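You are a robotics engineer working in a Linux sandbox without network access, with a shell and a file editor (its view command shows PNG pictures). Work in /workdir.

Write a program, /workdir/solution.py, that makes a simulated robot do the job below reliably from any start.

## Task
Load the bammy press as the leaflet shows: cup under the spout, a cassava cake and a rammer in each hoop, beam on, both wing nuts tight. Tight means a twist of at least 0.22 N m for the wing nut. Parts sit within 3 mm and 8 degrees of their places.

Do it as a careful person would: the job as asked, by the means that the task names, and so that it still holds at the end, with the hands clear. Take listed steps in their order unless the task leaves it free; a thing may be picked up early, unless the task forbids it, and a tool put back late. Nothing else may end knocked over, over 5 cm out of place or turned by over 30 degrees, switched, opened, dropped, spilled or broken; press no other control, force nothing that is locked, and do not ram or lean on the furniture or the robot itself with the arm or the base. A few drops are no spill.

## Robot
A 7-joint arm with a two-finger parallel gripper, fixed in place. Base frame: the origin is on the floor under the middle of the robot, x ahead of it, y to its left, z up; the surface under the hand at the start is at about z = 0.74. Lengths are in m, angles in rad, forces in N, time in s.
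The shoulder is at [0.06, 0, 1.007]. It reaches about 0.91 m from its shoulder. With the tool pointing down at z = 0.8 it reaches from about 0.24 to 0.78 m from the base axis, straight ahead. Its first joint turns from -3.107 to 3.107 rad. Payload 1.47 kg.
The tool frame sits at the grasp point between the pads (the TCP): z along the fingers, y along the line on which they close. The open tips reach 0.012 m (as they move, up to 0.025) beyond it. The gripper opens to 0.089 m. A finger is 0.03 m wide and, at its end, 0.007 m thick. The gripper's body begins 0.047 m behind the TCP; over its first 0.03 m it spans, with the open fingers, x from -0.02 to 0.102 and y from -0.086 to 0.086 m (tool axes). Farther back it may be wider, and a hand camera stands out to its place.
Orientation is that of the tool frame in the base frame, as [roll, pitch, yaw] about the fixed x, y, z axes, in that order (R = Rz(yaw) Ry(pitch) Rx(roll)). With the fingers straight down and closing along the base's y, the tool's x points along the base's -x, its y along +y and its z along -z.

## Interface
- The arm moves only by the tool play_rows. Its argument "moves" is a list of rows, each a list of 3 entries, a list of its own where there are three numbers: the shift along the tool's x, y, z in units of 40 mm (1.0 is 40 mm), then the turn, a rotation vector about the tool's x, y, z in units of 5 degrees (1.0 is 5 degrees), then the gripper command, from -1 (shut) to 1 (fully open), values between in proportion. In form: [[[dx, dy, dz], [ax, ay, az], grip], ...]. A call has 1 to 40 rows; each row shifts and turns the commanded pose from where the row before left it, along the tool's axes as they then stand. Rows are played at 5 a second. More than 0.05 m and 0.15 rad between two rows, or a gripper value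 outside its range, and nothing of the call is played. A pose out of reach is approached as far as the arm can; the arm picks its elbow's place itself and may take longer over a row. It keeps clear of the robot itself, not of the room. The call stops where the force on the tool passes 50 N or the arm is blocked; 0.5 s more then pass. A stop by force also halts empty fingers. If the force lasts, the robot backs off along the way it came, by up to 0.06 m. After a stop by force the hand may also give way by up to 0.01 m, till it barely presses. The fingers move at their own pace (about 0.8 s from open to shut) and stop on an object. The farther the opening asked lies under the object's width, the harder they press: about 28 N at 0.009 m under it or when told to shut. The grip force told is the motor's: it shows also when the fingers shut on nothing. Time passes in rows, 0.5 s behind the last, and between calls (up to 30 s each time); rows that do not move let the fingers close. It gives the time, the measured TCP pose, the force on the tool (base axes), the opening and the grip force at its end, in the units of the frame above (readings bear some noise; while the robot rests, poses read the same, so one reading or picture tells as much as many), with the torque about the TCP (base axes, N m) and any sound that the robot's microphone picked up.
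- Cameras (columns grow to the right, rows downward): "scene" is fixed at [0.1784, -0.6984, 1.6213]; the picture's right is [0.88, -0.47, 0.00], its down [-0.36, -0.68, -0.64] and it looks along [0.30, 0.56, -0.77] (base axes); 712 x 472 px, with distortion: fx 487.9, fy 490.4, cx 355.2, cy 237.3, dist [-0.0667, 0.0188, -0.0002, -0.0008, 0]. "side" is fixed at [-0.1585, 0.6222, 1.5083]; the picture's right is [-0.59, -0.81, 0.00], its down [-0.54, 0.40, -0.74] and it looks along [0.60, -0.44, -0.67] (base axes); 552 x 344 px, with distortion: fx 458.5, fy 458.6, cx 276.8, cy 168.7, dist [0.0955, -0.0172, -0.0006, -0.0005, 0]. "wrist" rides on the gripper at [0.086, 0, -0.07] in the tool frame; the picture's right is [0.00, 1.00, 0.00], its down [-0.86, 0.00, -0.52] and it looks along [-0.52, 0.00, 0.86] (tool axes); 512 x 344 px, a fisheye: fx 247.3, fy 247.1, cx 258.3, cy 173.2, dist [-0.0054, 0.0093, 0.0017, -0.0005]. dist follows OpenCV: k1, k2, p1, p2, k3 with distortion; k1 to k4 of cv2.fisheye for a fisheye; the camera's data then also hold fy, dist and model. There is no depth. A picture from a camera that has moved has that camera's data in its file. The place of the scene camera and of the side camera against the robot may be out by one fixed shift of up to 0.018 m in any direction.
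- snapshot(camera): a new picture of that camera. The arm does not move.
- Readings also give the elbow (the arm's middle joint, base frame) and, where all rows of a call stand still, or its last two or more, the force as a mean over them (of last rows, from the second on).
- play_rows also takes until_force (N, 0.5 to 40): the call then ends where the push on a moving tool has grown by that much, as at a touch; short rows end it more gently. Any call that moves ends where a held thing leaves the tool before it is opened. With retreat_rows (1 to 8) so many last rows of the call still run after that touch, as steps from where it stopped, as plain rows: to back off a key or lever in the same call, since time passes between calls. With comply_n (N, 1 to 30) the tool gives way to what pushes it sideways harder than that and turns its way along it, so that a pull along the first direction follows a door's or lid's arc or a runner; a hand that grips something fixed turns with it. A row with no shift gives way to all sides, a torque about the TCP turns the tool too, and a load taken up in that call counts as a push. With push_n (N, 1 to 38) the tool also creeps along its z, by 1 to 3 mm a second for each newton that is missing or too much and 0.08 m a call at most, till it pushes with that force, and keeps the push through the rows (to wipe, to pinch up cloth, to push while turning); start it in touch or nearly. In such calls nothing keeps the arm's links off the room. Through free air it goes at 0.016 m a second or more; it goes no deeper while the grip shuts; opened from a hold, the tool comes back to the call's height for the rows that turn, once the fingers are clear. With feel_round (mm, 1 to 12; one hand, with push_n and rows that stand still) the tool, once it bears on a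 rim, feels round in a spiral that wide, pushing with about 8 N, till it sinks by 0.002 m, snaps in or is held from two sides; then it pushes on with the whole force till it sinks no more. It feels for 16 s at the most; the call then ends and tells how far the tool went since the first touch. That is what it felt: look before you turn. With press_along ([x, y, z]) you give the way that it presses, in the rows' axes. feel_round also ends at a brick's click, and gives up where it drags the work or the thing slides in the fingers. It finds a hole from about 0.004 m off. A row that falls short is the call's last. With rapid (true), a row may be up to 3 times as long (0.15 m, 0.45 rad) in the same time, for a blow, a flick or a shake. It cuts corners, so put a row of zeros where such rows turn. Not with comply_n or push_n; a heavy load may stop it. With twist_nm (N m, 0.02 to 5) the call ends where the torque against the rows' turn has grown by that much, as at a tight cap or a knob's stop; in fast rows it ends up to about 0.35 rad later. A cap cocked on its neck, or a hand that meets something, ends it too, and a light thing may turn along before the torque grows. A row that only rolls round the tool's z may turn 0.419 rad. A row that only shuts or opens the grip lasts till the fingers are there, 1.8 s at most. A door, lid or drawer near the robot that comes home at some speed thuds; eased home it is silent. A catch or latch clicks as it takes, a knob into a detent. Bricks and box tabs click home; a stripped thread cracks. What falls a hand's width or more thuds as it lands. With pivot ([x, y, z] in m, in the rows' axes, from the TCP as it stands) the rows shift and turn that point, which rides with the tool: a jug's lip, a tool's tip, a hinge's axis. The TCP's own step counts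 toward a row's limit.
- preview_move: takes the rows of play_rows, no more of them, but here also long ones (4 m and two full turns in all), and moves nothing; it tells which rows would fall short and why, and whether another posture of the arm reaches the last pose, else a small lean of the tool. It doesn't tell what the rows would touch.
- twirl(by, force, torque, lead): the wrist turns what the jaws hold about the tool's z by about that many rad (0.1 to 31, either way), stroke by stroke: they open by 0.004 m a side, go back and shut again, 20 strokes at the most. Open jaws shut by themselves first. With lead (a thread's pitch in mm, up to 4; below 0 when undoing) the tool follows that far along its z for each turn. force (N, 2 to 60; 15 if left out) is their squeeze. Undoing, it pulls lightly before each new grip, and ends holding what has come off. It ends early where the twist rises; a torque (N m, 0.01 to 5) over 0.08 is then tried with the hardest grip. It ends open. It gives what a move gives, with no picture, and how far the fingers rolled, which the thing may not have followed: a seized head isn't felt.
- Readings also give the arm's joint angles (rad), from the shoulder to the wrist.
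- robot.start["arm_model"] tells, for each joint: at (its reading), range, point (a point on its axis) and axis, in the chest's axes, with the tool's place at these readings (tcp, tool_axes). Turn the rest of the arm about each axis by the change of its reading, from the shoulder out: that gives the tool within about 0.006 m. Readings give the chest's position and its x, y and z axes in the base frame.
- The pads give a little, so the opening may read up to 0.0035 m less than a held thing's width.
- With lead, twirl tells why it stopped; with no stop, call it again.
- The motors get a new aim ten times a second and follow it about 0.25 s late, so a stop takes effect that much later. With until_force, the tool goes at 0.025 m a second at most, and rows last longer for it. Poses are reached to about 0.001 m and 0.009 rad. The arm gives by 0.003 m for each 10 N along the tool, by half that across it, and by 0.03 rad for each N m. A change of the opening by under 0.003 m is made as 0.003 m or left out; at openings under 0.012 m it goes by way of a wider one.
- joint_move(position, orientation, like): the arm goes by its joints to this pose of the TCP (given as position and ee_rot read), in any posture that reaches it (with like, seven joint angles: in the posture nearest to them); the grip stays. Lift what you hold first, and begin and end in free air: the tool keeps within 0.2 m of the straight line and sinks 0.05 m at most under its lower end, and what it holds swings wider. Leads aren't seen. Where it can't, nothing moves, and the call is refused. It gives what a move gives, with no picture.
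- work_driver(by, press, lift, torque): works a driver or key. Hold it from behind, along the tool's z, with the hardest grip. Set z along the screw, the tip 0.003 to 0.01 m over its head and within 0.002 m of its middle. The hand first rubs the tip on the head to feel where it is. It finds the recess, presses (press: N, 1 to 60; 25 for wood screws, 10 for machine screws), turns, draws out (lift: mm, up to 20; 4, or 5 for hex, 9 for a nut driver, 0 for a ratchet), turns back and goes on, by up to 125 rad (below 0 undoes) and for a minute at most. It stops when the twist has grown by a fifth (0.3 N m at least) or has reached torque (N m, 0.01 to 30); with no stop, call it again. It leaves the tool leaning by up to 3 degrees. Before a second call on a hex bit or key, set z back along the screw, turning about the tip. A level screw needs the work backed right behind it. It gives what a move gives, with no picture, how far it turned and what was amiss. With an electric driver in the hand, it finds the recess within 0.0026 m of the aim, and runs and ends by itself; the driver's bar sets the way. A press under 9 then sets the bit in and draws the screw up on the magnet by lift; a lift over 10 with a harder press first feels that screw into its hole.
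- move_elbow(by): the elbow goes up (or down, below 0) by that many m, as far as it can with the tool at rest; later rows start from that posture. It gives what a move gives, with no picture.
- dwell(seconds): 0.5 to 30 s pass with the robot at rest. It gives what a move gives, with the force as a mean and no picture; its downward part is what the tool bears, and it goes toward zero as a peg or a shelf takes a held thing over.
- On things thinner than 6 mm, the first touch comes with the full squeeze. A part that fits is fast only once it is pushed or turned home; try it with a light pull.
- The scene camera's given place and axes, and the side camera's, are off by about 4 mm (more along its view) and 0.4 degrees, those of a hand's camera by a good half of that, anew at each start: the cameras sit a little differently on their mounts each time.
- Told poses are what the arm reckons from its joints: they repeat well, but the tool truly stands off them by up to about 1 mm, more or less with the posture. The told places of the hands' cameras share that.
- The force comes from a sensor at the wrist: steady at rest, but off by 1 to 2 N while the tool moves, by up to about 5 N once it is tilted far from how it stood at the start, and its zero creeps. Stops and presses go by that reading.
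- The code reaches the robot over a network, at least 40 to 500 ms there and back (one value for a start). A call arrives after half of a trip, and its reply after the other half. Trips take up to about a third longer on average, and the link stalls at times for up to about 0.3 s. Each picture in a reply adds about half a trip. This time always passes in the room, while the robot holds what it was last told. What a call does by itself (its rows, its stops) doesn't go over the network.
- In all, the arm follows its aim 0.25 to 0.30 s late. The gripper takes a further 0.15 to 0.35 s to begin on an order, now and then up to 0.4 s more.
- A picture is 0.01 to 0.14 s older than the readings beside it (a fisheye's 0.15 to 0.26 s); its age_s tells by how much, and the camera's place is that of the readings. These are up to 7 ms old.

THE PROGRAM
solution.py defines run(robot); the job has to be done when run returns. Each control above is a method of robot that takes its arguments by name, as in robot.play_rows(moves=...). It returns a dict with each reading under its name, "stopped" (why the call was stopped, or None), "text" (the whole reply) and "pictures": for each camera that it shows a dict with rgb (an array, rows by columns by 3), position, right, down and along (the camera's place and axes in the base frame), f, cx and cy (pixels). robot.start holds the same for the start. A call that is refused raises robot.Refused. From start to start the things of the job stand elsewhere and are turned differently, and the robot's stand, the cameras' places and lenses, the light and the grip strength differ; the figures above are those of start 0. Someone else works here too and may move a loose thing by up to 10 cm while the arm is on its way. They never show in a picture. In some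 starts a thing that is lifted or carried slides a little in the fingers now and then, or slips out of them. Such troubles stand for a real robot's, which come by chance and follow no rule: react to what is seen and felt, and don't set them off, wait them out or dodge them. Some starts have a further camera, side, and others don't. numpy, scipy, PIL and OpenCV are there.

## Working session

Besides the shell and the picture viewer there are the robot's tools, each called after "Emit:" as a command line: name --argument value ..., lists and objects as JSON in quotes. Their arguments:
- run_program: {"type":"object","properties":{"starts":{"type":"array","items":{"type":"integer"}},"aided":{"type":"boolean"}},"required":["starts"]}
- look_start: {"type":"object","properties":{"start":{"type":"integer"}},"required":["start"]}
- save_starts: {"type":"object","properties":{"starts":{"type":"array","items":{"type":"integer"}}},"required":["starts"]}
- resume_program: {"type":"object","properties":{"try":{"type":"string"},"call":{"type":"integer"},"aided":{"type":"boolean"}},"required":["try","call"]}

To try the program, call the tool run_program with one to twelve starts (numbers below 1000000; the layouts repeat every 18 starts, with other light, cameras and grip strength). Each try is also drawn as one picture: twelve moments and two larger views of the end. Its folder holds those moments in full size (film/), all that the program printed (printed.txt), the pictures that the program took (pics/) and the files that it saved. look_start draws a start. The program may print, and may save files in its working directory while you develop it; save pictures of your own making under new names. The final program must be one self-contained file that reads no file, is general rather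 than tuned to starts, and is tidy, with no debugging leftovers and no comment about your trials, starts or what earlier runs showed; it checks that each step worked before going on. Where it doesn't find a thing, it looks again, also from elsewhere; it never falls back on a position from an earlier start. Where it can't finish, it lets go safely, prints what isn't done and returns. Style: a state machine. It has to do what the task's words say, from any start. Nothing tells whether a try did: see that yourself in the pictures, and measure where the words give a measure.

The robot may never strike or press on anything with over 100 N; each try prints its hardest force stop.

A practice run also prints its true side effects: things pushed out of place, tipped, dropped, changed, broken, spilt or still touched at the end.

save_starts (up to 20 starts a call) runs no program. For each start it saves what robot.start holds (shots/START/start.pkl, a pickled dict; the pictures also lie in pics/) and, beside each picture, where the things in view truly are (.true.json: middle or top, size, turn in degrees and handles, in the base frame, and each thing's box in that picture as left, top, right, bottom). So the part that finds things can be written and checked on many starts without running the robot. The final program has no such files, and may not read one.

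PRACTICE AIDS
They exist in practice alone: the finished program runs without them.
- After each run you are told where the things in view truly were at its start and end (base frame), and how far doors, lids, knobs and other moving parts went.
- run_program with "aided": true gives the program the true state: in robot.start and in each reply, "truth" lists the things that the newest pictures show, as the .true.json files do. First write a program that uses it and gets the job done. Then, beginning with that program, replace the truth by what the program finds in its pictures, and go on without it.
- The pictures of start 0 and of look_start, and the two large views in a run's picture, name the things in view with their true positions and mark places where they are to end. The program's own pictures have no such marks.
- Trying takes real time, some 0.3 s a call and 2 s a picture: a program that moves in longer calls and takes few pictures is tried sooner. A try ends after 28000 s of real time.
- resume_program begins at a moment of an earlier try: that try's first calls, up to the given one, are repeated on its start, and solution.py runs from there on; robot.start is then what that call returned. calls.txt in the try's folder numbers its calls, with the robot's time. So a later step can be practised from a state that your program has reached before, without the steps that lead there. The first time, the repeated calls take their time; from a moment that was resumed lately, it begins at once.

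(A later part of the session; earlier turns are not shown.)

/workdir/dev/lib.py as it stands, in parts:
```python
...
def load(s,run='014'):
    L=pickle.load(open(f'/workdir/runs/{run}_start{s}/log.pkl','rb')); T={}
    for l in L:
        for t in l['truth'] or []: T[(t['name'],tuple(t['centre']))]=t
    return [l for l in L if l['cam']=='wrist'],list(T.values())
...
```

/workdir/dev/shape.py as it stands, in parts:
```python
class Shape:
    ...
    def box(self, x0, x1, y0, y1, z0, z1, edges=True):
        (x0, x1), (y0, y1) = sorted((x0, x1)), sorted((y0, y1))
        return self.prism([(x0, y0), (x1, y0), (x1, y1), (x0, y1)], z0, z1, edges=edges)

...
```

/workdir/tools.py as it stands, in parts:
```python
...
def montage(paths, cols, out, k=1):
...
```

```bash
cd /workdir; cat dev/job.py
```

```text
@dataclass(eq=False)
class Slot:
    """A place in the press. Heights are those of the thing above where it is to end."""
    kind: Kind
    base: "Slot | None"
    at: tuple
    entry: float          # here it first could touch
    release: float = 0.0  # here the hand lets go
    force: float = 5.0    # a push of so many newtons ends the way down
    thing: "Thing | None" = None
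    tries: int = 0


def slots_in_order():
    board = Slot(BOARD, None, (0, 0, BED_TOP), ROD_TOP - BED_TOP, force=8)
    hoops = [Slot(HOOP, board, (x, 0, BOARD_TOP - BED_TOP), 0.005) for x in SEATS]
    cakes = [Slot(CAKE, hoop, (0, 0, 0), HOOP.height, 0.028, 2) for hoop in hoops]
    rammers = [Slot(RAMMER, hoop, (0, 0, CAKE.height), HOOP.height - CAKE.height, force=2.5) for hoop in hoops]
    beam = Slot(BEAM, None, (0, 0, POST_TOP), ROD_TOP - POST_TOP, force=8)
    seat = POST_TOP + BEAM.height
    nuts = [Slot(NUT, None, (x, 0, seat), ROD_TOP - seat, ROD_TOP - seat - 0.002, 3) for x in (-ROD_X, ROD_X)]
    return [Slot(CUP, None, (0, RING_Y, PLATE_TOP), 0.007), board, *hoops, *cakes, *rammers, beam, *nuts]


class State(Enum):
    SURVEY = auto()
    CALIBRATE = auto()
    TAKE_STOCK = auto()
    CHOOSE = auto()
    LOCATE = auto()
    SEARCH = auto()
    APPROACH = auto()
    TAKE = auto()
    SET_ASIDE = auto()
    BRING = auto()
    INSERT = auto()
    START_THREAD = auto()
    TIGHTEN = auto()
    VERIFY = auto()
    RECOVER = auto()
    FINISH = auto()
    DONE = auto()


class Job:
    def __init__(self, robot):
        self.robot, self.rig = robot, Rig(robot)
        self.slots = slots_in_order()
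        self.world = self.planner = None
        self.views = []       # the latest survey
        self.sights = []      # close pictures of the thing in question
        self.slot = self.thing = self.grasp = self.hold = self.target = None
        self.direct = False
        self.surveys = 0

    def run(self):
        state = State.SURVEY
        while state is not State.DONE:
            try:
                state = getattr(self, state.name.lower())()
            except (Setback, self.robot.Refused) as trouble:
                print(f"{state.name.lower()}: {trouble}")
                state = {State.RECOVER: State.FINISH, State.FINISH: State.DONE}.get(state, State.RECOVER)

    # Moving and looking

    def travel(self, tool):
        rig, load = self.rig, None if self.hold is None else (self.thing.kind.shape, self.hold)
        path = self.planner.path(rig.aim, rig.wrist, tool, max(rig.width, rig.opening), load)
        if path is None:
            raise Setback("no free way")
        rig.follow(path, 0.03 if load else 0.046)
        if apart(rig.pose, tool)[0] > 0.004:
            raise Setback("the arm fell short")

    def rise(self, by):
        self.rig.follow([shifted(self.rig.aim, UP * by)], 0.02)

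    def look_at(self, point, distance, **wishes):
        tool = self.planner.viewpoint(point, distance, **wishes)
        if tool is None:
            raise Setback("no place to look from")
        self.travel(tool)
        return self.rig.look()

    def goal(self, slot):
        base = self.world.press if slot.base is None else slot.base.thing
        return frame(self.world.press.pose[:3, :3], carry(base.pose, slot.at))

    def held_pose(self, view):
        """Where the picture shows the held thing to sit in the hand, or None if it isn't there."""
        kind, expected = self.thing.kind, view.tool @ self.hold
        axes, screens = view.tool[:3, :3], []
        slack = (0.003, 0.0003, 0.0008, 0.01, 0.02, 0.01)
        steady = fit([view], Thing(kind, expected), slack, screens, axes=axes)
        shifts = lattice(np.arange(-8, 9) * 0.0015, [0], np.arange(-3, 7) * 0.002) @ axes.T
        pivot = view.tool @ frame(p=(0, 0, fingertip(self.grasp.width) - 0.008))
        guesses = []
        for pitch in np.arange(-7, 8) * (0.025 if kind.long else 0.07):
            pose = pivot @ frame(turn([0, pitch, 0])) @ inv(pivot) @ expected
            scores = edge_scores([view], kind, pose, shifts, screens, 0.0008)
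            guesses.append((scores.max(), shifted(pose, shifts[scores.argmax()])))
        slack = (0.005, 0.0003, 0.005, 0.02, 0.1, 0.02)
        moved = max((fit([view], Thing(kind, pose), slack, screens, (4, 3, 2, 1.5, 1.5), axes)
                     for _, pose in sorted(guesses, key=lambda g: -g[0])[:3]), key=lambda t: t.score)
        best = moved if moved.score > 1.08 * steady.score else steady
        return inv(view.tool) @ best.pose if best.score > 0.6 * kind.doubtful else None

    def holding(self):
        reading, width = self.rig.reading, self.grasp.width
        if self.thing.kind is CAKE:
            return reading["finger_force"] > 0.8
        return abs(reading["width"] - width) < 0.004 and reading["finger_force"] > 8

    def check_hold(self):
        view = self.rig.look()
        hold = self.held_pose(view) if self.holding() else None
        if hold is None:
            raise Setback(f"the {self.thing.kind.name} is not in the hand as it should be")
        self.hold = hold
        return view

    def let_go(self, margin):
        """Open the hand and note where the thing should now be."""
        self.thing = Thing(self.thing.kind, self.rig.pose @ self.hold)
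        self.rig.jaws(min(WIDE, self.grasp.width + 2 * margin))
        self.hold = None

    # States

    def survey(self):
        rig = self.rig
        self.surveys += 1
        if self.surveys > 12:
            return State.FINISH
        rig.jaws(WIDE)
        skew = 0.2 * ((self.surveys + 1) % 3 - 2) if self.surveys > 1 else 0.0
        stations = [(a, 0.56, 0.54) for a in np.linspace(-1.35, 1.35, 7)] + [(a, 0.38, 0.26) for a in np.linspace(1.1, -1.1, 4)]
        self.views = []
        for azimuth, radius, lean in stations:
            target = [*(rig.arm.shoulder + about_z(azimuth + skew)[:, 0] * radius)[:2], TABLE]
            tool = looking(target, 0.4, azimuth + skew, lean)
            if self.planner is None or self.views:
                rig.swing(tool)
            else:
                self.travel(tool)
            self.views.append(rig.look())
        if self.planner is not None:
            return State.TAKE_STOCK
        table_map = TableMap(self.views, TABLE)
        rig.camera.grey = table_map.grey
        finds = [sharpen(best_views(self.views, t.middle, (), 4) or self.views, t, FLAT)
                 for t in sweep(self.views, PRESS, table_map.spots(step=2), rest_turns(PRESS, [0]))]
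        press = max(finds, key=lambda t: t.score, default=None)
        if press is None or press.score < PRESS.doubtful:
            return State.SURVEY
        self.world = World(table_map, press)
        self.world.leaflet = self.find_leaflet()
        self.planner = Planner(rig.arm, self.world)
        return State.CALIBRATE

    def find_leaflet(self):
        """The leaflet stands behind the press and faces the same way."""
        press = self.world.press
        shifts = lattice(np.arange(-0.15, 0.15, 0.004), np.arange(-0.09, 0.09, 0.004), [0]) @ press.pose[:3, :3].T
        guesses = []
        for angle in np.arange(-8, 9) * 0.02:
            pose = press.pose @ frame(about_z(angle), (0, 0.17, 0))
            scores = edge_scores(best_views(self.views, pose[:3, 3], [press]), LEAFLET, pose, shifts, [press], 0.003)
            guesses.append((scores.max(), shifted(pose, shifts[scores.argmax()])))
        return Thing(LEAFLET, *max(guesses, key=lambda g: g[0])[::-1])

    def calibrate(self):
        """Pictures of the press from all round tell where it stands and how the camera sits on the hand."""
        world, views = self.world, []
        front = heading(world.press.pose[:3, 1])
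        for x, side, lean in ((0.1, 2.3, 0), (0.1, 1.2, 0.45), (0.08, 0, 0.75), (0, 0, 0), (-0.08, 0, 0.75), (-0.1, -1.2, 0.45), (-0.1, -2.3, 0)):
            target = carry(world.press.pose, (x, -0.02, 0.07))
            views.append(self.look_at(target, 0.24, side=front + side, lean=lean, slack=(0, 0.3, -0.3)))
        world.press = fit(views, world.press, (0.01, 0.01, 0.002, 0, 0, 0.03), (), (10, 8, 6, 4, 3, 2, 1.5, 1.5), calibrate=True)
        if world.press.score < PRESS.doubtful:
            self.world = self.planner = None
            return State.SURVEY
        self.views += views
        return State.TAKE_STOCK

    def missing(self, kind):
        wanted = sum(slot.kind is kind and slot.thing is None for slot in self.slots)
        return wanted - sum(thing.kind is kind for thing in self.world.loose)

    def take_stock(self):
        world = self.world
        world.loose = []
        for toppled in (False, True):
            for kind in (BOARD, BEAM, CAKE, RAMMER, NUT, HOOP):
                count = self.missing(kind) + (self.missing(CUP) if kind is HOOP else 0)
                if count > 0:
                    spots = world.floor(world.map.spots(step=1 + kind.long))
                    spots = spots if toppled else spots[spots[:, 2] < world.table + 0.001]
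                    tilts = kind.rests if toppled or kind is NUT else [0]
                    world.loose += world.detect(self.views, kind, spots, tilts, count)
        rings = [thing for thing in world.loose if thing.kind is HOOP]
        if self.missing(CUP) > 0 and rings:
            cups = [world.settle(best_views(self.views, t.middle, [world.press]), Thing(CUP, t.pose)) for t in rings]
            best = np.argmax([cup.score / ring.score for cup, ring in zip(cups, rings)])
            world.loose[world.loose.index(rings[best])] = cups[best]
        return State.CHOOSE

    def choose(self):
        self.slot = next((slot for slot in self.slots if slot.thing is None), None)
        if self.slot is None:
            return State.FINISH
        things = [thing for thing in self.world.loose if thing.kind is self.slot.kind]
        if not things:
            return State.SURVEY
        self.thing = min(things, key=lambda t: t.tilt + np.linalg.norm(t.middle - self.world.press.middle))
        return State.LOCATE

    def replace(self, thing):
        """Note a new sighting of the thing in question."""
        self.world.loose = [t for t in self.world.loose if t is not self.thing] + [thing] * (thing is not None)
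        self.thing = thing or self.thing

    def locate(self):
        self.slot.tries += 1
        if self.slot.tries > 14:
            return State.FINISH
        kind = self.thing.kind
        self.rig.opening = WIDE
        self.sights = [self.look_at(self.thing.middle, 0.27 if kind.long else 0.2)]
        found = self.world.settle(self.sights, self.thing)
        if found.score < kind.doubtful + 0.1:
            return State.SEARCH
        self.replace(found)
        return State.APPROACH

    def search(self):
        """The thing is not where it was: look round that place, from above and from both sides."""
        world, kind, last = self.world, self.thing.kind, self.thing.middle
        self.replace(None)
        self.rig.opening = WIDE
        last[2] = world.table
        views = [self.look_at(last, 0.33)]
        side = self.planner.outward(last)
        views += [self.look_at(last, 0.33, side=side + aside, lean=0.2) for aside in (-1.3, 1.3)]
        spots = world.floor(world.map.spots(last, 0.25, 1 + kind.long))
        found = world.detect(views, kind, spots, kind.rests, 1)
        if not found:
            return State.SURVEY
        self.replace(found[0])
        return State.LOCATE

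    def plan_grasp(self):
        grasps = self.planner.grasps(self.thing)
        self.grasp = self.planner.direct(self.thing, grasps, self.slot, self.goal(self.slot))
        self.direct = self.grasp is not None
        self.grasp = self.grasp or self.planner.staging(self.thing, grasps)
        if self.grasp is None:
            raise Setback(f"no way to take the {self.thing.kind.name}")

    def approach(self):
        """Go over the thing and make sure of its place in a second picture."""
        self.plan_grasp()
        self.rig.opening = WIDE
        self.travel(shifted(self.grasp.tool, UP * Planner.HOVER))
        view = self.rig.look()
        if self.world.settle([view], self.thing).score < self.thing.kind.doubtful:
            return State.SEARCH
        found = self.world.settle(self.sights + [view], self.thing)
        if found.score < self.thing.kind.doubtful or np.linalg.norm(found.middle - self.thing.middle) > 0.006:
            self.replace(found)
            return State.LOCATE
        self.replace(found)
        self.plan_grasp()
        return State.TAKE

    def take(self):
        rig, grasp, kind = self.rig, self.grasp, self.thing.kind
        if apart(rig.aim, shifted(grasp.tool, UP * Planner.HOVER))[1] > 0.2:
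            self.travel(shifted(grasp.tool, UP * Planner.HOVER))
        rig.jaws(grasp.opening)
        rig.follow([shifted(grasp.tool, UP * Planner.HOVER)], 0.02)
        if rig.creep(grasp.tool, 0.004, until_force=4) and rig.pose[2, 3] > grasp.tool[2, 3] + 0.005:
            raise Setback("the fingers met something on the way down")
        self.hold = inv(rig.pose) @ self.thing.pose
        self.hold[1, 3] = grasp.hold[1, 3]
        if kind is CAKE:
            for squeeze in (0.005, 0.008):
                rig.jaws(grasp.width - squeeze)
                if rig.reading["finger_force"] > 2.6:
                    break
        else:
            rig.jaws(0.0)
        if not self.holding():
            raise Setback(f"the fingers missed the {kind.name}")
        self.replace(None)
        self.rise(Planner.HOVER)
        self.check_hold()
        return State.BRING if self.direct else State.SET_ASIDE

    def set_aside(self):
        """Stand the held thing on a free place, as upright as the hand can."""
        planner, rig = self.planner, self.rig
        for _, lean in planner.outcomes(self.thing.kind, self.hold):
            tool = planner.set_down(self.thing, self.hold, self.grasp.width, lean)
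            if tool is not None:
                break
        else:
            raise Setback("no free place to set it down")
        self.travel(shifted(tool, UP * 0.03))
        rig.follow([shifted(tool, UP * 0.012)], 0.02)
        rig.creep(tool, 0.002, until_force=3)
        self.let_go(0.008)
        self.rise(Planner.HOVER)
        tilt = min(self.thing.kind.rests, key=lambda t: abs(np.radians(t) - self.thing.tilt))
        swing = np.cross(UP, self.thing.pose[:3, 2])
        R = turn(swing / (np.linalg.norm(swing) + 1e-12) * (np.radians(tilt) - self.thing.tilt)) @ self.thing.pose[:3, :3]
        self.replace(Thing(self.thing.kind, resting(self.thing.kind, R, [*self.thing.middle[:2], self.world.table])))
        return State.LOCATE

    def bring(self):
        option = self.planner.delivery(self.slot, self.goal(self.slot), self.hold, self.grasp.width)
        if option is None:
            return State.SET_ASIDE
        self.target = option[1]
        self.travel(shifted(self.target @ inv(self.hold), UP * (self.slot.entry + 0.02)))
        return State.INSERT

    def aim_for(self, view, pose):
        """The aim that brings the held thing to this pose, allowing for how the arm missed its last aim."""
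        return pose @ inv(self.hold) @ inv(blend(self.rig.aim, view.tool, 0.6)) @ self.rig.aim

    def insert(self):
        rig, slot = self.rig, self.slot
        nudges = [(0, 0), (0, 0), (0, 1), (0, -1), (1, 0), (-1, 0), (1, 1), (-1, -1), (1, -1), (-1, 1)]
        for nudge in nudges:
            view = self.check_hold()
            hover = shifted(self.target, UP * (slot.entry + 0.005))
            if apart(view.tool @ self.hold, hover)[1] > 0.05:
                option = self.planner.delivery(slot, self.goal(slot), self.hold, self.grasp.width)
                if option is None:
                    break
                self.target = option[1]
                self.travel(shifted(self.target @ inv(self.hold), UP * (slot.entry + 0.02)))
                view = self.check_hold()
            seat = self.aim_for(view, self.target @ frame(p=(nudge[0] * 0.0009, nudge[1] * 0.0009, 0)))
            rig.follow([shifted(seat, UP * (slot.entry + 0.005))], 0.01)
            bottom = slot.release - (0 if slot.kind is CAKE else 0.003)
            stopped = rig.creep(shifted(seat, UP * max(bottom, slot.entry - 0.008)), 0.0015, until_force=slot.force)
            if not stopped and slot.entry - 0.008 > bottom:
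                rig.creep(shifted(seat, UP * bottom), 0.0025, until_force=slot.force)
            left = rig.pose[2, 3] - seat[2, 3] - slot.release
            if slot.kind is NUT:
                return State.START_THREAD
            if left < (0.002 if slot.kind in (HOOP, CUP) else 0.004):
                self.let_go(0.004)
                self.rise(max(0.03, slot.entry * (slot.kind is BOARD)))
                return State.VERIFY
            rig.follow([shifted(seat, UP * (slot.entry + 0.012))], 0.01)
        self.rise(0.02)
        return State.SET_ASIDE

    def start_thread(self):
        """Turn the nut once round under a light push; a light pull then tells whether the thread has it."""
        rig = self.rig
        angle = 2.6 - rig.wrist
        count = math.ceil(angle / 0.13)
        rig.play([rig.aim @ self.hold @ frame(about_z(-angle * (i + 1) / count)) @ inv(self.hold) for i in range(count)], push_n=4)
        rig.aim = seated = rig.pose
        if not rig.creep(shifted(seated, UP * 0.006), 0.001, until_force=7):
            self.rise(0.015)
            self.slot.tries += 1
            return State.SET_ASIDE if self.slot.tries % 3 == 0 else State.BRING
        rig.creep(seated, 0.002)
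        self.let_go(0.006)
        return State.TIGHTEN

    def tighten(self):
        """Half-turn strokes by the flats of the wings until the twist rises, then small steps to a firm twist."""
        rig, goal = self.rig, self.goal(self.slot)
        wings, height = heading(self.thing.pose[:3, 0]), self.thing.pose[2, 3] - goal[2, 3]
        outward = self.planner.outward(goal[:3, 3])
        for _ in range(30):
            wrist = (outward - wings + 2.8) % np.pi - 2.8
            rig.roll(wrist - (outward - heading(rig.aim[:3, 0]) + np.pi) % (2 * np.pi) + np.pi, 0.4)
            rig.aim = rig.pose
            start = frame(hand(outward - wrist), goal[:3, 3] + UP * (max(height, 0) + 0.0135 + fingertip(0.0044)))
            rig.creep(start, 0.004)
            idle = rig.wait()["torque"][2]
            rig.jaws(0.0)
            if not 0.002 < rig.width < 0.008:
                raise Setback("the wings are not between the fingers")
            angle = 1.5 - wrist
            sink = PITCH * angle / (2 * np.pi)
            if rig.creep(shifted(start, -UP * sink) @ frame(about_z(angle / 2)), 1, twist_nm=0.13) or \
                    rig.creep(shifted(start, -UP * sink) @ frame(about_z(angle)), 1, twist_nm=0.13):
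                twists = [0.0]
                while len(twists) < 16 and min(twists[-2:]) < FIRM_TWIST:
                    rig.roll(0.04, 0.1)
                    twists.append(rig.reading["torque"][2] - idle)
                if min(twists[-2:]) >= FIRM_TWIST:
                    print(f"wing nut turned to {twists[-1]:.2f} N m")
                    self.thing = Thing(NUT, frame(about_z(heading(rig.pose[:3, 0])), goal[:3, 3]))
                    rig.jaws(0.056)
                    self.rise(0.04)
                    return State.VERIFY
            wings, height = heading(rig.pose[:3, 0]), height - sink
            rig.jaws(0.056)
        raise Setback("the wing nut does not come tight")

    def verify(self):
        world, slot, goal = self.world, self.slot, self.goal(self.slot)
        placed = Thing(slot.kind, frame(self.thing.pose[:3, :3], goal[:3, 3]))
        world.placed.append(placed)
        self.rig.opening = WIDE
        try:
            view = self.look_at(placed.middle, 0.27 if slot.kind.long else 0.2)
        finally:
            world.placed.remove(placed)
        swing = Rotation.align_vectors([UP], [placed.pose[:3, 2]])[0].as_matrix()
        placed.pose[:3, :3] = swing @ placed.pose[:3, :3]
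        found = sharpen([view], placed, (0.003, 0.003, 0.0003, 0, 0, 0.02), [world.press])
        if found.score < slot.kind.doubtful or apart(found.pose, placed.pose)[0] > 0.003:
            print(f"the {slot.kind.name} is not in its place")
            return State.SEARCH
        slot.thing = found
        world.placed.append(found)
        print(f"{slot.kind.name} in place")
        return State.CHOOSE

    def recover(self):
        """After a setback: free the hand, rise, and look for the thing again."""
        rig = self.rig
        if self.planner is None or self.slot is None:
            return State.SURVEY
        self.slot.tries += 1
        if self.slot.tries > 14:
            return State.FINISH
        rig.wait()
        rig.aim = rig.pose
        if self.hold is not None:
            if self.holding() and not any(t is self.thing for t in self.world.loose):
                return State.SET_ASIDE
            self.let_go(0.008)
        self.rise(max(0.0, min(0.06, self.world.table + 0.2 - rig.aim[2, 3])))
        return State.SEARCH

    def finish(self):
        undone = [slot.kind.name for slot in self.slots if slot.thing is None]
        print("not done: " + ", ".join(undone) if undone else "the press is loaded")
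        if self.planner is not None:
            self.look_at(self.world.press.middle, 0.35, lean=0.8)
        return State.DONE


def run(robot):
    Job(robot).run()
```

Emit:
run_program --starts '[0]' --aided true

```text
start 0: the program ran to its end; ended at 1744 s after 876 calls; force stops 0; side effects: none; picture: runs/015_start0/film.png
truly, at the start (base frame, m): enamel drip cup middle [0.65, -0.112, 0.76], turned -14.0 degrees; drain board middle [0.375, 0.154, 0.749], turned 83.0 degrees; press beam middle [0.342, -0.28, 0.75], turned -85.0 degrees; steel hoop middle [0.635, 0.082, 0.758], turned 93.0 degrees; cassava cake middle [0.355, 0.454, 0.75], turned 116.0 degrees; wooden rammer middle [0.314, -0.038, 0.758], turned -180.0 degrees; steel hoop middle [0.471, 0.543, 0.758], turned 100.0 degrees; cassava cake middle [0.651, 0.33, 0.75], turned 82.0 degrees; wooden rammer middle [0.648, -0.427, 0.758], turned 45.0 degrees; steel hoop middle [0.51, 0.219, 0.758], turned -159.0 degrees; cassava cake middle [0.546, 0.388, 0.754], turned 27.0 degrees; wooden rammer middle [0.552, -0.496, 0.758], turned 163.0 degrees; wing nut middle [0.438, -0.374, 0.749], turned 147.0 degrees; wing nut middle [0.569, -0.335, 0.749], turned 147.0 degrees
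truly, at the end (base frame, m): enamel drip cup middle [0.48, 0.0, 0.772], turned 81.0 degrees; drain board middle [0.53, 0.001, 0.807], turned -90.0 degrees; press beam middle [0.342, -0.28, 0.75], turned -85.0 degrees; steel hoop middle [0.544, 0.001, 0.83], turned 115.0 degrees; cassava cake middle [0.355, 0.454, 0.75], turned 116.0 degrees; wooden rammer middle [0.314, -0.038, 0.758], turned -180.0 degrees; steel hoop middle [0.544, -0.069, 0.83], turned 91.0 degrees; cassava cake middle [0.544, 0.002, 0.831], turned 58.0 degrees; wooden rammer middle [0.648, -0.427, 0.758], turned 45.0 degrees; steel hoop middle [0.544, 0.071, 0.83], turned 74.0 degrees; cassava cake middle [0.546, 0.388, 0.754], turned 27.0 degrees; wooden rammer middle [0.552, -0.496, 0.758], turned 163.0 degrees; wing nut middle [0.438, -0.374, 0.749], turned 147.0 degrees; wing nut middle [0.569, -0.335, 0.749], turned 147.0 degrees; leaflet middle [0.797, 0.038, 0.873], turned -89.0 degrees
['  > not done: cake, cake, cake, rammer, rammer, rammer, beam, wing nut, wing nut']
```

```bash
cd /workdir; cat runs/015_start0/trace.txt | cut -c1-220 | head -90; ls runs/015_start0
```

```text
0 p11 survey->CALIBRATE 9s 
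34 p18 calibrate->TAKE_STOCK 1s press [543.8   1.  739.6] sc 0.58 mount [-2.3  1.2 -2.1] mm [-0.1 -0.2  0. ] deg offset [-1.3  0.7 -0.5] leaflet [-32.  162.    0.4] mm [0.  0.  2.3] deg 0.70
55 p18 take_stock->CHOOSE 31s oard:0.63 beam:0.84 cake:0.87 cake:0.86 cake:0.84 mmer:0.71 mmer:0.70 mmer:0.67  nut:0.39/90  nut:0.37/90 hoop:0.60 hoop:0.56 cup:0.65 hoop:0.55
55 p19 locate->APPROACH 0s cup [ 649.1 -110.5  759.6] tilt 0 sc 0.83 | true-est [-0.3 -0.8 -0.1] tilt 0
58 p20 approach->SEARCH 1s cup [ 649.1 -110.5  759.6] tilt 0 sc 0.83 | true-est [-8.3 59.2 -0.1] tilt 0 style (0, 0) cost 0.1 direct True
61 p23 search->LOCATE 9s cup [641.  -50.4 757.3] tilt 180 sc 0.57 | true-est [-0.3 -0.8  2.2] tilt 0
70 p24 locate->APPROACH 0s cup [641.  -50.8 757.3] tilt 180 sc 0.67 | true-est [-0.4 -0.3  2.2] tilt 0
73 p25 approach->TAKE 3s cup [640.4 -50.9 759.2] tilt 179 sc 0.63 | true-est [ 0.4 -0.2  0.3] tilt 0 style (-20, 10) cost 4.3 direct False
    p26 hold moved [ 0.5  0.2 -0.6] mm [ 0.2  0.1 -0.1] deg  179 sc 0.75 | true-est [ 0.1 -0.1 -0.8] tilt 0 aim err [ 0.3  0.1 -0.4] mm [ 0.1 -0.  -0.2] deg
76 p26 take->SET_ASIDE 0s w 0.0507 f 27.3
      ! {'heard': 'thud'}
83 p26 set_aside !! stopped in row 20: the held thing left the tool; the commanded pose is now the measured one
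  > set_aside: stopped in row 20: the held thing left the tool; the commanded pose is now the measured one
84 p26 recover->SEARCH 0s 
87 p29 search->LOCATE 9s cup [674.5  94.4 760.8] tilt 179 sc 0.51 | true-est [-0.7 -0.5 -1.3] tilt 0
96 p30 locate->APPROACH 0s cup [673.9  94.1 757.3] tilt 180 sc 0.54 | true-est [-0.  -0.2  2.2] tilt 0
99 p31 approach->TAKE 2s cup [676.2  94.4 758.8] tilt 179 sc 0.53 | true-est [-2.4 -0.6  0.8] tilt 0 style (0, 17) cost 3.2 direct False
    p32 hold moved [0.3 0.  0.8] mm [-0.3  3.8 -0. ] deg  176 sc 0.79 | true-est [-1.2 -0.3  1.4] tilt 0 aim err [ 0.2 -0.8 -0.1] mm [0.1 0.2 0.1] deg
102 p32 take->SET_ASIDE 0s w 0.0507 f 27.9
      ! {'heard': 'thud'}
110 p32 set_aside !! stopped in row 7: the held thing left the tool; the commanded pose is now the measured one
  > set_aside: stopped in row 7: the held thing left the tool; the commanded pose is now the measured one
111 p32 recover->SEARCH 0s 
114 p35 search->LOCATE 6s cup [668.5  92.8 759.6] tilt 0 sc 0.55 | true-est [-0.7 -0.9 -0.1] tilt 0
123 p36 locate->APPROACH 0s cup [668.7  92.4 759.6] tilt 0 sc 0.74 | true-est [-0.8 -0.6 -0.1] tilt 0
126 p37 approach->TAKE 3s cup [669.   92.  760.6] tilt 2 sc 0.65 | true-est [-1.2 -0.3 -1.1] tilt 0 style (10, 0) cost 4.0 direct True
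    p38 hold moved [ 0.1 -0.2 -0.5] mm [ 0.4 -0.5  0.1] deg  1 sc 0.60 | true-est [-0.4 -0.1 -1.6] tilt 0 aim err [-0.1 -0.2 -0.3] mm [-0.  -0.1 -0.1] deg
129 p38 take->BRING 0s w 0.0512 f 27.7
    p39 hold moved [-0.  -0.1  0.4] mm [0.3 0.2 0.1] deg  1 sc 0.66 | true-est [-0.2 -0.6 -1.5] tilt 1 aim err [ 0.1 -0.5 -0.1] mm [ 0.1 -0.  -0.1] deg
    stop {'until_force': 5.0} short by 2.3 F [0.0, 0.3, 0.5] M [-0.04, 0.0, -0.01]
138 p39 insert->VERIFY 0s 
  > cup in place
144 p40 verify->CHOOSE 0s cup [479.4   0.7 771.6] tilt 0 sc 0.80 | true-est [-0.6  0.  -0.2] tilt 0 off goal [-0.5 -0.4  0. ]
147 p41 locate->APPROACH 0s drain board [358.7 156.5 749.1] tilt 0 sc 0.63 | true-est [15.1 -1.8 -0.6] tilt 0
150 p42 approach->TAKE 0s drain board [359.  156.4 749.1] tilt 0 sc 0.66 | true-est [14.8 -1.8 -0.5] tilt 0 style (0, 1) cost 0.3 direct True
    p43 hold moved [ 1.4 -0.1  1.2] mm [0.9 2.1 0.2] deg  2 sc 0.55 | true-est [14.7 -2.7  1. ] tilt 0 aim err [0.1 0.  0.4] mm [-0.1  0.   0. ] deg
153 p43 take->BRING 0s w 0.058 f 27.9
    p44 hold moved [-0.1 -0.1 -0.1] mm [ 0.1 -0.   0.1] deg  0 sc 0.52 | true-est [-15.2   0.2   0.8] tilt 2 aim err [0.2 0.3 0.5] mm [ 0.1 -0.1 -0. ] deg
    stop {'until_force': 8} short by 76.0 F [-0.3, -0.4, 0.7] M [0.16, 0.0, 0.01]
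    p45 hold moved [ 0.3 -0.2 -0.3] mm [ 0.2  0.1 -0. ] deg  1 sc 0.50 | true-est [-15.1   0.9   1.3] tilt 2 aim err [ 0.   0.3 -0.3] mm [0.4 0.3 0.1] deg
162 p45 insert->VERIFY 0s 
  > drain board in place
175 p46 verify->CHOOSE 0s drain board [543.2   1.5 807.1] tilt 0 sc 0.58 | true-est [-14.4   0.3  -0.5] tilt 0 off goal [-0.7  0.5 -0. ]
178 p47 locate->SEARCH 0s hoop [633.6  82.3 757.6] tilt 0 sc 0.60 | true-est [-20.8  19.5  -0.1] tilt 0
181 p50 search->LOCATE 6s hoop [613.5 102.1 757.6] tilt 0 sc 0.55 | true-est [-0.8 -0.4 -0.2] tilt 0
190 p51 locate->APPROACH 0s hoop [614.  102.6 757.6] tilt 0 sc 0.58 | true-est [-1.2 -0.9 -0.2] tilt 0
193 p52 approach->TAKE 3s hoop [614.2 102.4 759.6] tilt 1 sc 0.57 | true-est [-1.4 -0.7 -2.1] tilt 0 style (-10, 0) cost 1.0 direct True
    p53 hold moved [ 1.1 -0.  -0.1] mm [0.  3.2 0. ] deg  5 sc 0.44 | true-est [-0.6 -0.1 -2.1] tilt 0 aim err [ 0.1  0.3 -0.1] mm [-0.  0.  0.] deg
196 p53 take->BRING 0s w 0.0489 f 28.0
    p54 hold moved [-0.6  0.   0. ] mm [-0.1 -0.6  0. ] deg  1 sc 0.24 | true-est [-1.1 -0.2 -2. ] tilt 4 aim err [0.  0.4 0.1] mm [-0.  -0.  -0.1] deg
    stop {'until_force': 5.0} short by 5.9 F [-0.1, 0.1, -0.3] M [-0.01, -0.04, 0.0]
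    p55 hold moved [-11.7   0.1   9.6] mm [-0.  -5.8  0. ] deg  6 sc 0.21 | true-est [11.1 -0.6  4.2] tilt 1 aim err [0.1 0.1 0.5] mm [-0.2 -0.  -0.1] deg
    p56 hold moved [-0.   0.  -0.1] mm [ 0.  -0.1 -0. ] deg  0 sc 0.24 | true-est [10.1 -0.1  5.4] tilt 4 aim err [-0.3  0.4  0.5] mm [-0.2  0.  -0. ] deg
    stop {'until_force': 5.0} short by 2.9 F [-0.1, -0.2, 0.5] M [0.06, 0.0, -0.02]
205 p56 insert->VERIFY 0s 
  > the hoop is not in its place
219 p57 verify->SEARCH 0s 
222 p60 search->LOCATE 9s hoop [603.9 -48.  762.4] tilt 92 sc 0.41 | true-est [-56.2  49.7  71.2] tilt 10
231 p61 locate->SEARCH 0s hoop [603.9 -48.  762.4] tilt 92 sc 0.41 | true-est [-56.2  49.6  71.2] tilt 10
234 p64 search->LOCATE 8s hoop [ 607.8 -124.7  761.2] tilt 87 sc 0.37 | true-est [-60.1 126.4  72.4] tilt 10
243 p65 locate->APPROACH 0s hoop [ 605.4 -121.7  761.2] tilt 87 sc 0.48 | true-est [-57.7 123.4  72.4] tilt 10
246 p66 approach->SEARCH 0s hoop [ 605.4 -121.7  761.2] tilt 87 sc 0.48 | true-est [-57.7 123.5  72.4] tilt 10 style (-10, 1) cost 2.3 direct False
249 p69 search->LOCATE 9s hoop [ 608.  -120.6  762.3] tilt 88 sc 0.34 | true-est [-60.3 122.4  71.2] tilt 10
258 p70 locate->APPROACH 0s hoop [ 606.9 -117.7  764.1] tilt 90 sc 0.41 | true-est [-59.2 119.5  69.4] tilt 10
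261 p71 approach->SEARCH 0s hoop [ 606.9 -117.7  764.1] tilt 90 sc 0.41 | true-est [-59.2 119.5  69.4] tilt 10 style (-10, 1) cost 1.6 direct False
264 p74 search->LOCATE 10s hoop [ 608.4 -110.2  762.7] tilt 87 sc 0.36 | true-est [-60.7 111.9  70.8] tilt 10
273 p75 locate->APPROACH 0s hoop [ 605.5 -112.8  762.6] tilt 87 sc 0.48 | true-est [-57.8 114.6  70.9] tilt 10
276 p76 approach->SEARCH 0s hoop [ 605.5 -112.8  762.6] tilt 87 sc 0.48 | true-est [-57.8 114.6  70.9] tilt 10 style (-10, 1) cost 2.1 direct False
279 p79 search->LOCATE 9s hoop [ 608.3 -139.4  762.5] tilt 88 sc 0.37 | true-est [-60.5 141.2  71. ] tilt 10
288 p80 locate->APPROACH 0s hoop [ 607.1 -140.4  764.1] tilt 90 sc 0.43 | true-est [-59.3 142.2  69.4] tilt 10
291 p81 approach->SEARCH 0s hoop [ 607.1 -140.4  764.1] tilt 90 sc 0.43 | true-est [-59.3 142.1  69.4] tilt 10 style (-10, 1) cost 1.7 direct False
294 p84 search->LOCATE 9s hoop [542.2   2.5 830. ] tilt 1 sc 0.35 | true-est [ 5.5 -0.8  3.5] tilt 10
303 p85 locate->APPROACH 0s hoop [546.4   1.1 833.9] tilt 1 sc 0.63 | true-est [ 1.4  0.6 -0.4] tilt 10
306 p86 approach->SEARCH 1s hoop [546.4   1.1 833.9] tilt 1 sc 0.63 | true-est [ 1.4  0.8 -0.4] tilt 10 style (0, 0) cost 0.0 direct True
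309 p89 search->LOCATE 9s hoop [ 604.  -117.7  762.3] tilt 92 sc 0.42 | true-est [-56.3 119.6  71.3] tilt 10
318 p90 locate->APPROACH 0s hoop [ 607.8 -118.3  762.2] tilt 87 sc 0.49 | true-est [-60.1 120.2  71.3] tilt 10
321 p91 approach->SEARCH 0s hoop [ 607.8 -118.3  762.2] tilt 87 sc 0.49 | true-est [-60.1 120.2  71.3] tilt 10 style (-10, 1) cost 1.9 direct False
324 p94 search->LOCATE 10s hoop [ 608.4 -125.9  762.3] tilt 87 sc 0.35 | true-est [-60.8 127.8  71.1] tilt 10
333 p95 locate->APPROACH 0s hoop [ 607.  -128.3  764.1] tilt 90 sc 0.43 | true-est [-59.3 130.2  69.4] tilt 10
336 p96 approach->SEARCH 0s hoop [ 607.  -128.3  764.1] tilt 90 sc 0.43 | true-est [-59.3 130.2  69.4] tilt 10 style (-10, 1) cost 1.6 direct False
339 p99 search->LOCATE 9s hoop [ 608.4 -142.1  763.3] tilt 87 sc 0.36 | true-est [-60.8 144.   70.2] tilt 10
348 p100 locate->APPROACH 0s hoop [ 605.6 -142.7  763.3] tilt 87 sc 0.51 | true-est [-57.9 144.6  70.3] tilt 10
351 p101 approach->SEARCH 0s hoop [ 605.6 -142.7  763.3] tilt 87 sc 0.51 | true-est [-57.9 144.6  70.3] tilt 10 style (-10, 1) cost 1.9 direct False
354 p104 search->LOCATE 10s hoop [ 608.4 -143.5  762.4] tilt 87 sc 0.35 | true-est [-60.7 145.4  71.1] tilt 10
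363 p105 locate->APPROACH 0s hoop [ 605.4 -144.7  762.4] tilt 86 sc 0.47 | true-est [-57.7 146.5  71.1] tilt 10
366 p106 approach->SEARCH 0s hoop [ 605.4 -144.7  762.4] tilt 86 sc 0.47 | true-est [-57.7 146.5  71.1] tilt 10 style (-10, 1) cost 2.2 direct False
369 p109 search->LOCATE 9s hoop [ 608.3 -140.5  762.3] tilt 87 sc 0.35 | true-est [-60.5 142.3  71.3] tilt 10
378 p110 locate->APPROACH 0s hoop [ 606.9 -146.3  764.1] tilt 90 sc 0.43 | true-est [-59.2 148.1  69.4] tilt 10
381 p111 approach->SEARCH 0s hoop [ 606.9 -146.3  764.1] tilt 90 sc 0.43 | true-est [-59.2 148.1  69.4] tilt 10 style (-10, 1) cost 1.7 direct False
384 p114 search->LOCATE 9s hoop [544.5   2.4 831.5] tilt 5 sc 0.40 | true-est [ 3.2 -0.6  1.9] tilt 10
calls.txt
film
film.png
log.pkl
pics
printed.txt
solution.py
trace.txt
```

View /workdir/runs/015_start0/film.png

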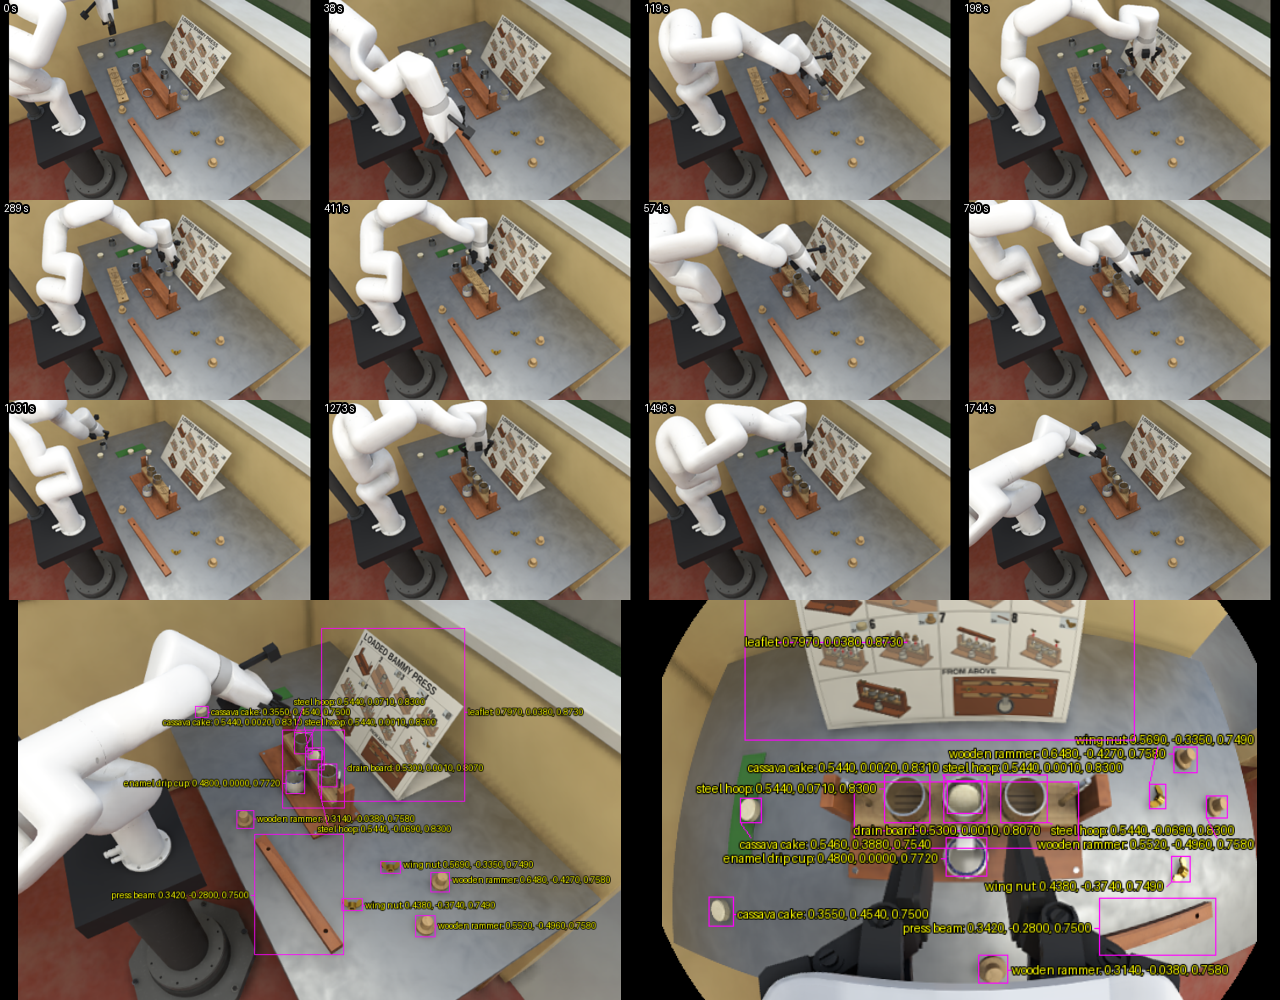

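```bash
cd /workdir; tail -n +91 runs/015_start0/trace.txt | cut -c1-200 | grep -v 'tilt 8[0-9] \|tilt 9[0-9] ' | head -80; ls runs/015_start0/pics | head -5;  ls runs/015_start0/pics | wc -l; cat tools.py
```

```text
393 p115 locate->APPROACH 0s hoop [547.4   1.4 834.3] tilt 5 sc 0.64 | true-est [ 0.4  0.5 -0.8] tilt 10
396 p116 approach->TAKE 2s hoop [548.5   1.5 835.2] tilt 10 sc 0.46 | true-est [-0.8  0.4 -1.7] tilt 10 style (0, 0) cost 0.0 direct True
    p117 hold moved [0.4 0.  0.4] mm [ 0.2  0.6 -0. ] deg  11 sc 0.44 | true-est [-1.1  0.3 -1.8] tilt 10 aim err [-0.3 -0.  -0.1] mm [ 0.1  0.  -0.2] deg
399 p117 take->BRING 0s w 0.0489 f 27.6
    p118 hold moved [-0.2  0.1  0.1] mm [-0.  -0.1 -0. ] deg  0 sc 0.32 | true-est [-0.4 -0.2 -1.5] tilt 1 aim err [-0.1  0.4  0.3] mm [ 0.1 -0.1 -0.1] deg
    stop {'until_force': 5.0} short by 4.8 F [-0.6, -0.1, 0.9] M [0.03, -0.13, 0.0]
407 p118 insert->VERIFY 0s 
  > hoop in place
413 p119 verify->CHOOSE 0s hoop [543.1   0.9 829.7] tilt 0 sc 0.55 | true-est [-0.3 -0.  -0.2] tilt 0 off goal [-0.1 -0.5  0.1]
416 p120 locate->APPROACH 0s hoop [509.  219.7 757.6] tilt 0 sc 0.74 | true-est [-0.2  0.2 -0.1] tilt 0
419 p121 approach->TAKE 3s hoop [509.1 219.6 757.6] tilt 0 sc 0.77 | true-est [-0.3  0.3 -0.1] tilt 0 style (-10, 0) cost 1.0 direct True
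    p122 hold moved [ 0.9  0.  -1.3] mm [ 0.  -0.3  0. ] deg  0 sc 0.77 | true-est [ 0.2 -0.2 -1. ] tilt 0 aim err [ 0.2 -0.8 -0.2] mm [ 0.  -0.1 -0.1] deg
422 p122 take->BRING 0s w 0.0489 f 27.7
    p123 hold moved [-0.  -0.1 -0.2] mm [ 0.1 -0.  -0. ] deg  0 sc 0.25 | true-est [-0.9  0.4 -1.3] tilt 0 aim err [ 0.   0.2 -0.2] mm [-0.   0.1  0. ] deg
    stop {'until_force': 5.0} short by 4.2 F [-0.7, 0.0, 1.1] M [0.02, -0.13, 0.0]
431 p123 insert->VERIFY 0s 
  > hoop in place
437 p124 verify->CHOOSE 1s hoop [543.4  72.  829.7] tilt 0 sc 0.76 | true-est [-0.6 -0.1 -0.2] tilt 0 off goal [-0.2  0.5  0.1]
440 p125 locate->APPROACH 0s hoop [469.9 544.1 757.6] tilt 0 sc 0.64 | true-est [-0.2 -0.3 -0.1] tilt 0
443 p126 approach->TAKE 1s hoop [469.9 544.2 757.6] tilt 0 sc 0.69 | true-est [-0.2 -0.4 -0.1] tilt 0 style (0, 0) cost 0.0 direct True
    p127 hold moved [ 0.6  0.  -0.6] mm [ 0.1 -0.1  0. ] deg  0 sc 0.74 | true-est [-0.6  0.1 -0.8] tilt 0 aim err [ 0.3  0.3 -0.2] mm [-0.1  0.1  0. ] deg
446 p127 take->BRING 0s w 0.0489 f 28.2
454 p128 insert !! the hoop is not in the hand as it should be
  > insert: the hoop is not in the hand as it should be
456 p128 recover->SET_ASIDE 0s 
457 p128 set_aside->LOCATE 1s 
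462 p129 locate->APPROACH 0s hoop [403.7 536.3 757.6] tilt 0 sc 0.61 | true-est [ 0.   0.4 -0.1] tilt 0
465 p130 approach->TAKE 1s hoop [403.8 536.3 757.6] tilt 0 sc 0.70 | true-est [-0.1  0.4 -0.1] tilt 0 style (0, 0) cost 0.0 direct True
    p131 hold moved [ 0.6  0.  -0.6] mm [-0.1 -0.3  0. ] deg  0 sc 0.73 | true-est [-0.1 -0.2 -1. ] tilt 0 aim err [-0.1  0.4  0.7] mm [ 0.  -0.  -0.2] deg
468 p131 take->BRING 0s w 0.0484 f 26.8
    p132 hold moved [-0.2  0.   0.1] mm [-0.1 -0.1 -0. ] deg  0 sc 0.24 | true-est [ 0.3  0.  -5.5] tilt 0 aim err [-0.3  0.1  1.2] mm [-0.1 -0.2 -0.1] deg
    stop {'until_force': 5.0} short by 9.3 F [-0.4, 0.1, 0.6] M [0.02, -0.08, 0.0]
477 p133 insert !! the hoop is not in the hand as it should be
  > insert: the hoop is not in the hand as it should be
484 p133 recover->SET_ASIDE 0s 
    stop {'until_force': 3} short by 5.4 F [-0.6, -0.1, 0.6] M [0.0, -0.12, 0.01]
485 p133 set_aside->LOCATE 1s 
490 p134 locate->APPROACH 0s hoop [403.5 536.4 757.6] tilt 0 sc 0.65 | true-est [ 0.3  0.2 -0.1] tilt 0
493 p135 approach->TAKE 1s hoop [403.4 536.4 757.6] tilt 0 sc 0.71 | true-est [ 0.3  0.1 -0.1] tilt 0 style (0, 0) cost 0.0 direct True
    p136 hold moved [-0.1  0.2  0.7] mm [-0.1  0.6 -0. ] deg  1 sc 0.71 | true-est [-0.3  0.1  0.4] tilt 0 aim err [-0.1  0.3  0.6] mm [0.  0.3 0. ] deg
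496 p136 take->BRING 0s w 0.0484 f 27.4
    p137 hold moved [ 0.1 -0.   0.4] mm [ 0.4  0.4 -0. ] deg  1 sc 0.20 | true-est [0.5 0.2 1. ] tilt 1 aim err [-1.1  0.1  0.3] mm [-0.   0.  -0.3] deg
    stop {'until_force': 5.0} short by 2.3 F [-0.7, 0.0, 1.4] M [0.04, -0.1, -0.01]
504 p137 insert->VERIFY 0s 
  > hoop in place
510 p138 verify->CHOOSE 0s hoop [543.6 -67.5 829.7] tilt 0 sc 0.78 | true-est [-0.8 -1.  -0.2] tilt 0 off goal [0.7 1.1 0.1]
513 p139 locate->APPROACH 0s cake [650.2 330.4 749.6] tilt 0 sc 0.76 | true-est [-0.5  0.1 -0.1] tilt 0
516 p140 approach->TAKE 2s cake [650.1 330.2 749.6] tilt 0 sc 0.68 | true-est [-0.3  0.3 -0.1] tilt 0 style (0, 0) cost 0.0 direct True
    p141 hold moved [-7.4  0.1  4. ] mm [ -0.1 -31.   -0. ] deg  31 sc 0.68 | true-est [1.9 0.6 4.6] tilt 0 aim err [ 0.4 -0.1 -0.1] mm [-0.1 -0.1 -0.2] deg
519 p141 take->BRING 0s w 0.0369 f 2.0
    p142 hold moved [-0.1 -0.  -0. ] mm [-0.  -0.1 -0. ] deg  0 sc 0.71 | true-est [-0.8  0.1  5.3] tilt 31 aim err [ 0.5 -0.2  0.3] mm [-0.1  0.  -0.2] deg
    stop {'until_force': 2} short by 0.6 F [-1.3, 0.7, 0.6] M [-0.1, -0.17, -0.05]
527 p142 insert->VERIFY 0s 
  > the cake is not in its place
533 p143 verify->SEARCH 0s 
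536 p146 search->LOCATE 2s cake [545.1   3.9 852.2] tilt 2 sc 0.41 | true-est [ -1.3  -3.3 -21.8] tilt 40
545 p147 locate->APPROACH 0s cake [543.7   1.2 853.5] tilt 2 sc 0.80 | true-est [  0.   -0.6 -23.1] tilt 40
548 p148 approach->TAKE 3s cake [547.1   1.4 850.3] tilt 1 sc 0.46 | true-est [ -3.4  -0.7 -20. ] tilt 40 style (0, 0) cost 2.2 direct True
551 p148 take !! the fingers missed the cake
  > take: the fingers missed the cake
557 p148 recover->SEARCH 0s 
560 p151 search->SURVEY 1s cake [547.    1.8 850. ] tilt 1 sc 0.00 | true-est [ -3.2  -1.1 -19.6] tilt 40
569 p162 survey->TAKE_STOCK 0s 
603 p162 take_stock->CHOOSE 21s beam:0.86 cake:0.88 cake:0.85 mmer:0.71 mmer:0.70 mmer:0.68  nut:0.36/90  nut:0.30/90 cake:0.71/2
603 p163 locate->APPROACH 0s cake [543.3   0.7 852.2] tilt 2 sc 0.72 | true-est [  0.5   0.2 -21.8] tilt 40
606 p164 approach->TAKE 3s cake [546.9   1.  849.6] tilt 2 sc 0.58 | true-est [ -3.1  -0.1 -19.2] tilt 40 style (0, 0) cost 2.2 direct True
609 p164 take !! the fingers missed the cake
  > take: the fingers missed the cake
615 p164 recover->SEARCH 0s 
618 p167 search->SURVEY 1s cake [546.8   0.5 849.9] tilt 2 sc 0.00 | true-est [ -3.    0.3 -19.5] tilt 40
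627 p178 survey->TAKE_STOCK 0s 
661 p178 take_stock->CHOOSE 31s beam:0.90 cake:0.88 cake:0.84 mmer:0.70 mmer:0.68 mmer:0.64  nut:0.36/90 cake:0.51/3
661 p179 locate->APPROACH 0s cake [543.8   1.4 852.7] tilt 3 sc 0.65 | true-est [ -0.1  -0.7 -22.4] tilt 40
664 p180 approach->TAKE 3s cake [546.8   2.5 852.9] tilt 6 sc 0.70 | true-est [ -3.1  -1.7 -22.5] tilt 40 style (0, 0) cost 2.0 direct True
667 p180 take !! the fingers missed the cake
  > take: the fingers missed the cake
672 p180 recover->SEARCH 0s 
675 p183 search->SURVEY 1s cake [546.7   2.7 852.9] tilt 6 sc 0.00 | true-est [ -3.   -2.  -22.5] tilt 40
684 p194 survey->TAKE_STOCK 0s 
718 p194 take_stock->CHOOSE 21s beam:0.85 cake:0.87 cake:0.86 mmer:0.70 mmer:0.68 mmer:0.66  nut:0.43/90  nut:0.40/90 cake:0.38/4
000_scene.json
000_scene.png
000_side.json
000_side.png
000_wrist.json
476
import cv2, numpy as np, json, pickle, glob
def crop(path, box, k, out):
    im=cv2.imread(path); l,t,r,b=box
    cv2.imwrite(out, cv2.resize(im[t:b,l:r],None,fx=k,fy=k,interpolation=cv2.INTER_CUBIC))
def montage(paths, cols, out, k=1):
    ims=[cv2.imread(p) if isinstance(p,str) else p for p in paths]
    h=max(i.shape[0] for i in ims); w=max(i.shape[1] for i in ims)
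    rows=(len(ims)+cols-1)//cols
    M=np.zeros((rows*h,cols*w,3),np.uint8)
    for n,i in enumerate(ims):
        M[(n//cols)*h:(n//cols)*h+i.shape[0],(n%cols)*w:(n%cols)*w+i.shape[1]]=i
    if k!=1: M=cv2.resize(M,None,fx=k,fy=k,interpolation=cv2.INTER_CUBIC if k>1 else cv2.INTER_AREA)
    cv2.imwrite(out,M)
```

```bash
cd /workdir; cat >> dev/lib.py <<'E'
def runlog(run):
    start,log=pickle.load(open(f'/workdir/runs/{run}/log.pkl','rb'))
    pics=[None]; w=start['width']
    for n,(name,kw,r) in enumerate(log):
        if isinstance(r,dict):
            w=r.get('width',w)
            if r.get('pictures'): pics.append(dict(n=n,pic=r['pictures']['wrist'],width=w,truth=r.get('truth'),reading=r))
    return start,log,pics
def label(im,s):
    im=np.ascontiguousarray(im); cv2.putText(im,str(s),(3,14),0,0.5,(0,0,0),3); cv2.putText(im,str(s),(3,14),0,0.5,(0,255,255),1); return im
def show(run,idx,box=None,k=1,cols=3):
    pics=runlog(run)[2]; ims=[]
    for i in idx:
        im=pics[i]['pic']['rgb'][:,:,::-1]
        if box: im=im[box[1]:box[3],box[0]:box[2]]
        ims.append(label(cv2.resize(im,None,fx=k,fy=k,interpolation=cv2.INTER_CUBIC),i))
    montage(ims,cols,'/workdir/v/a.png')
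E
cd dev; python -c "
from lib import *
show('015_start0',[24,25,26,39,53,54,55,56,57,140,141,142],(150,60,370,280),1.7,4)"
```

```text
(no output)
```

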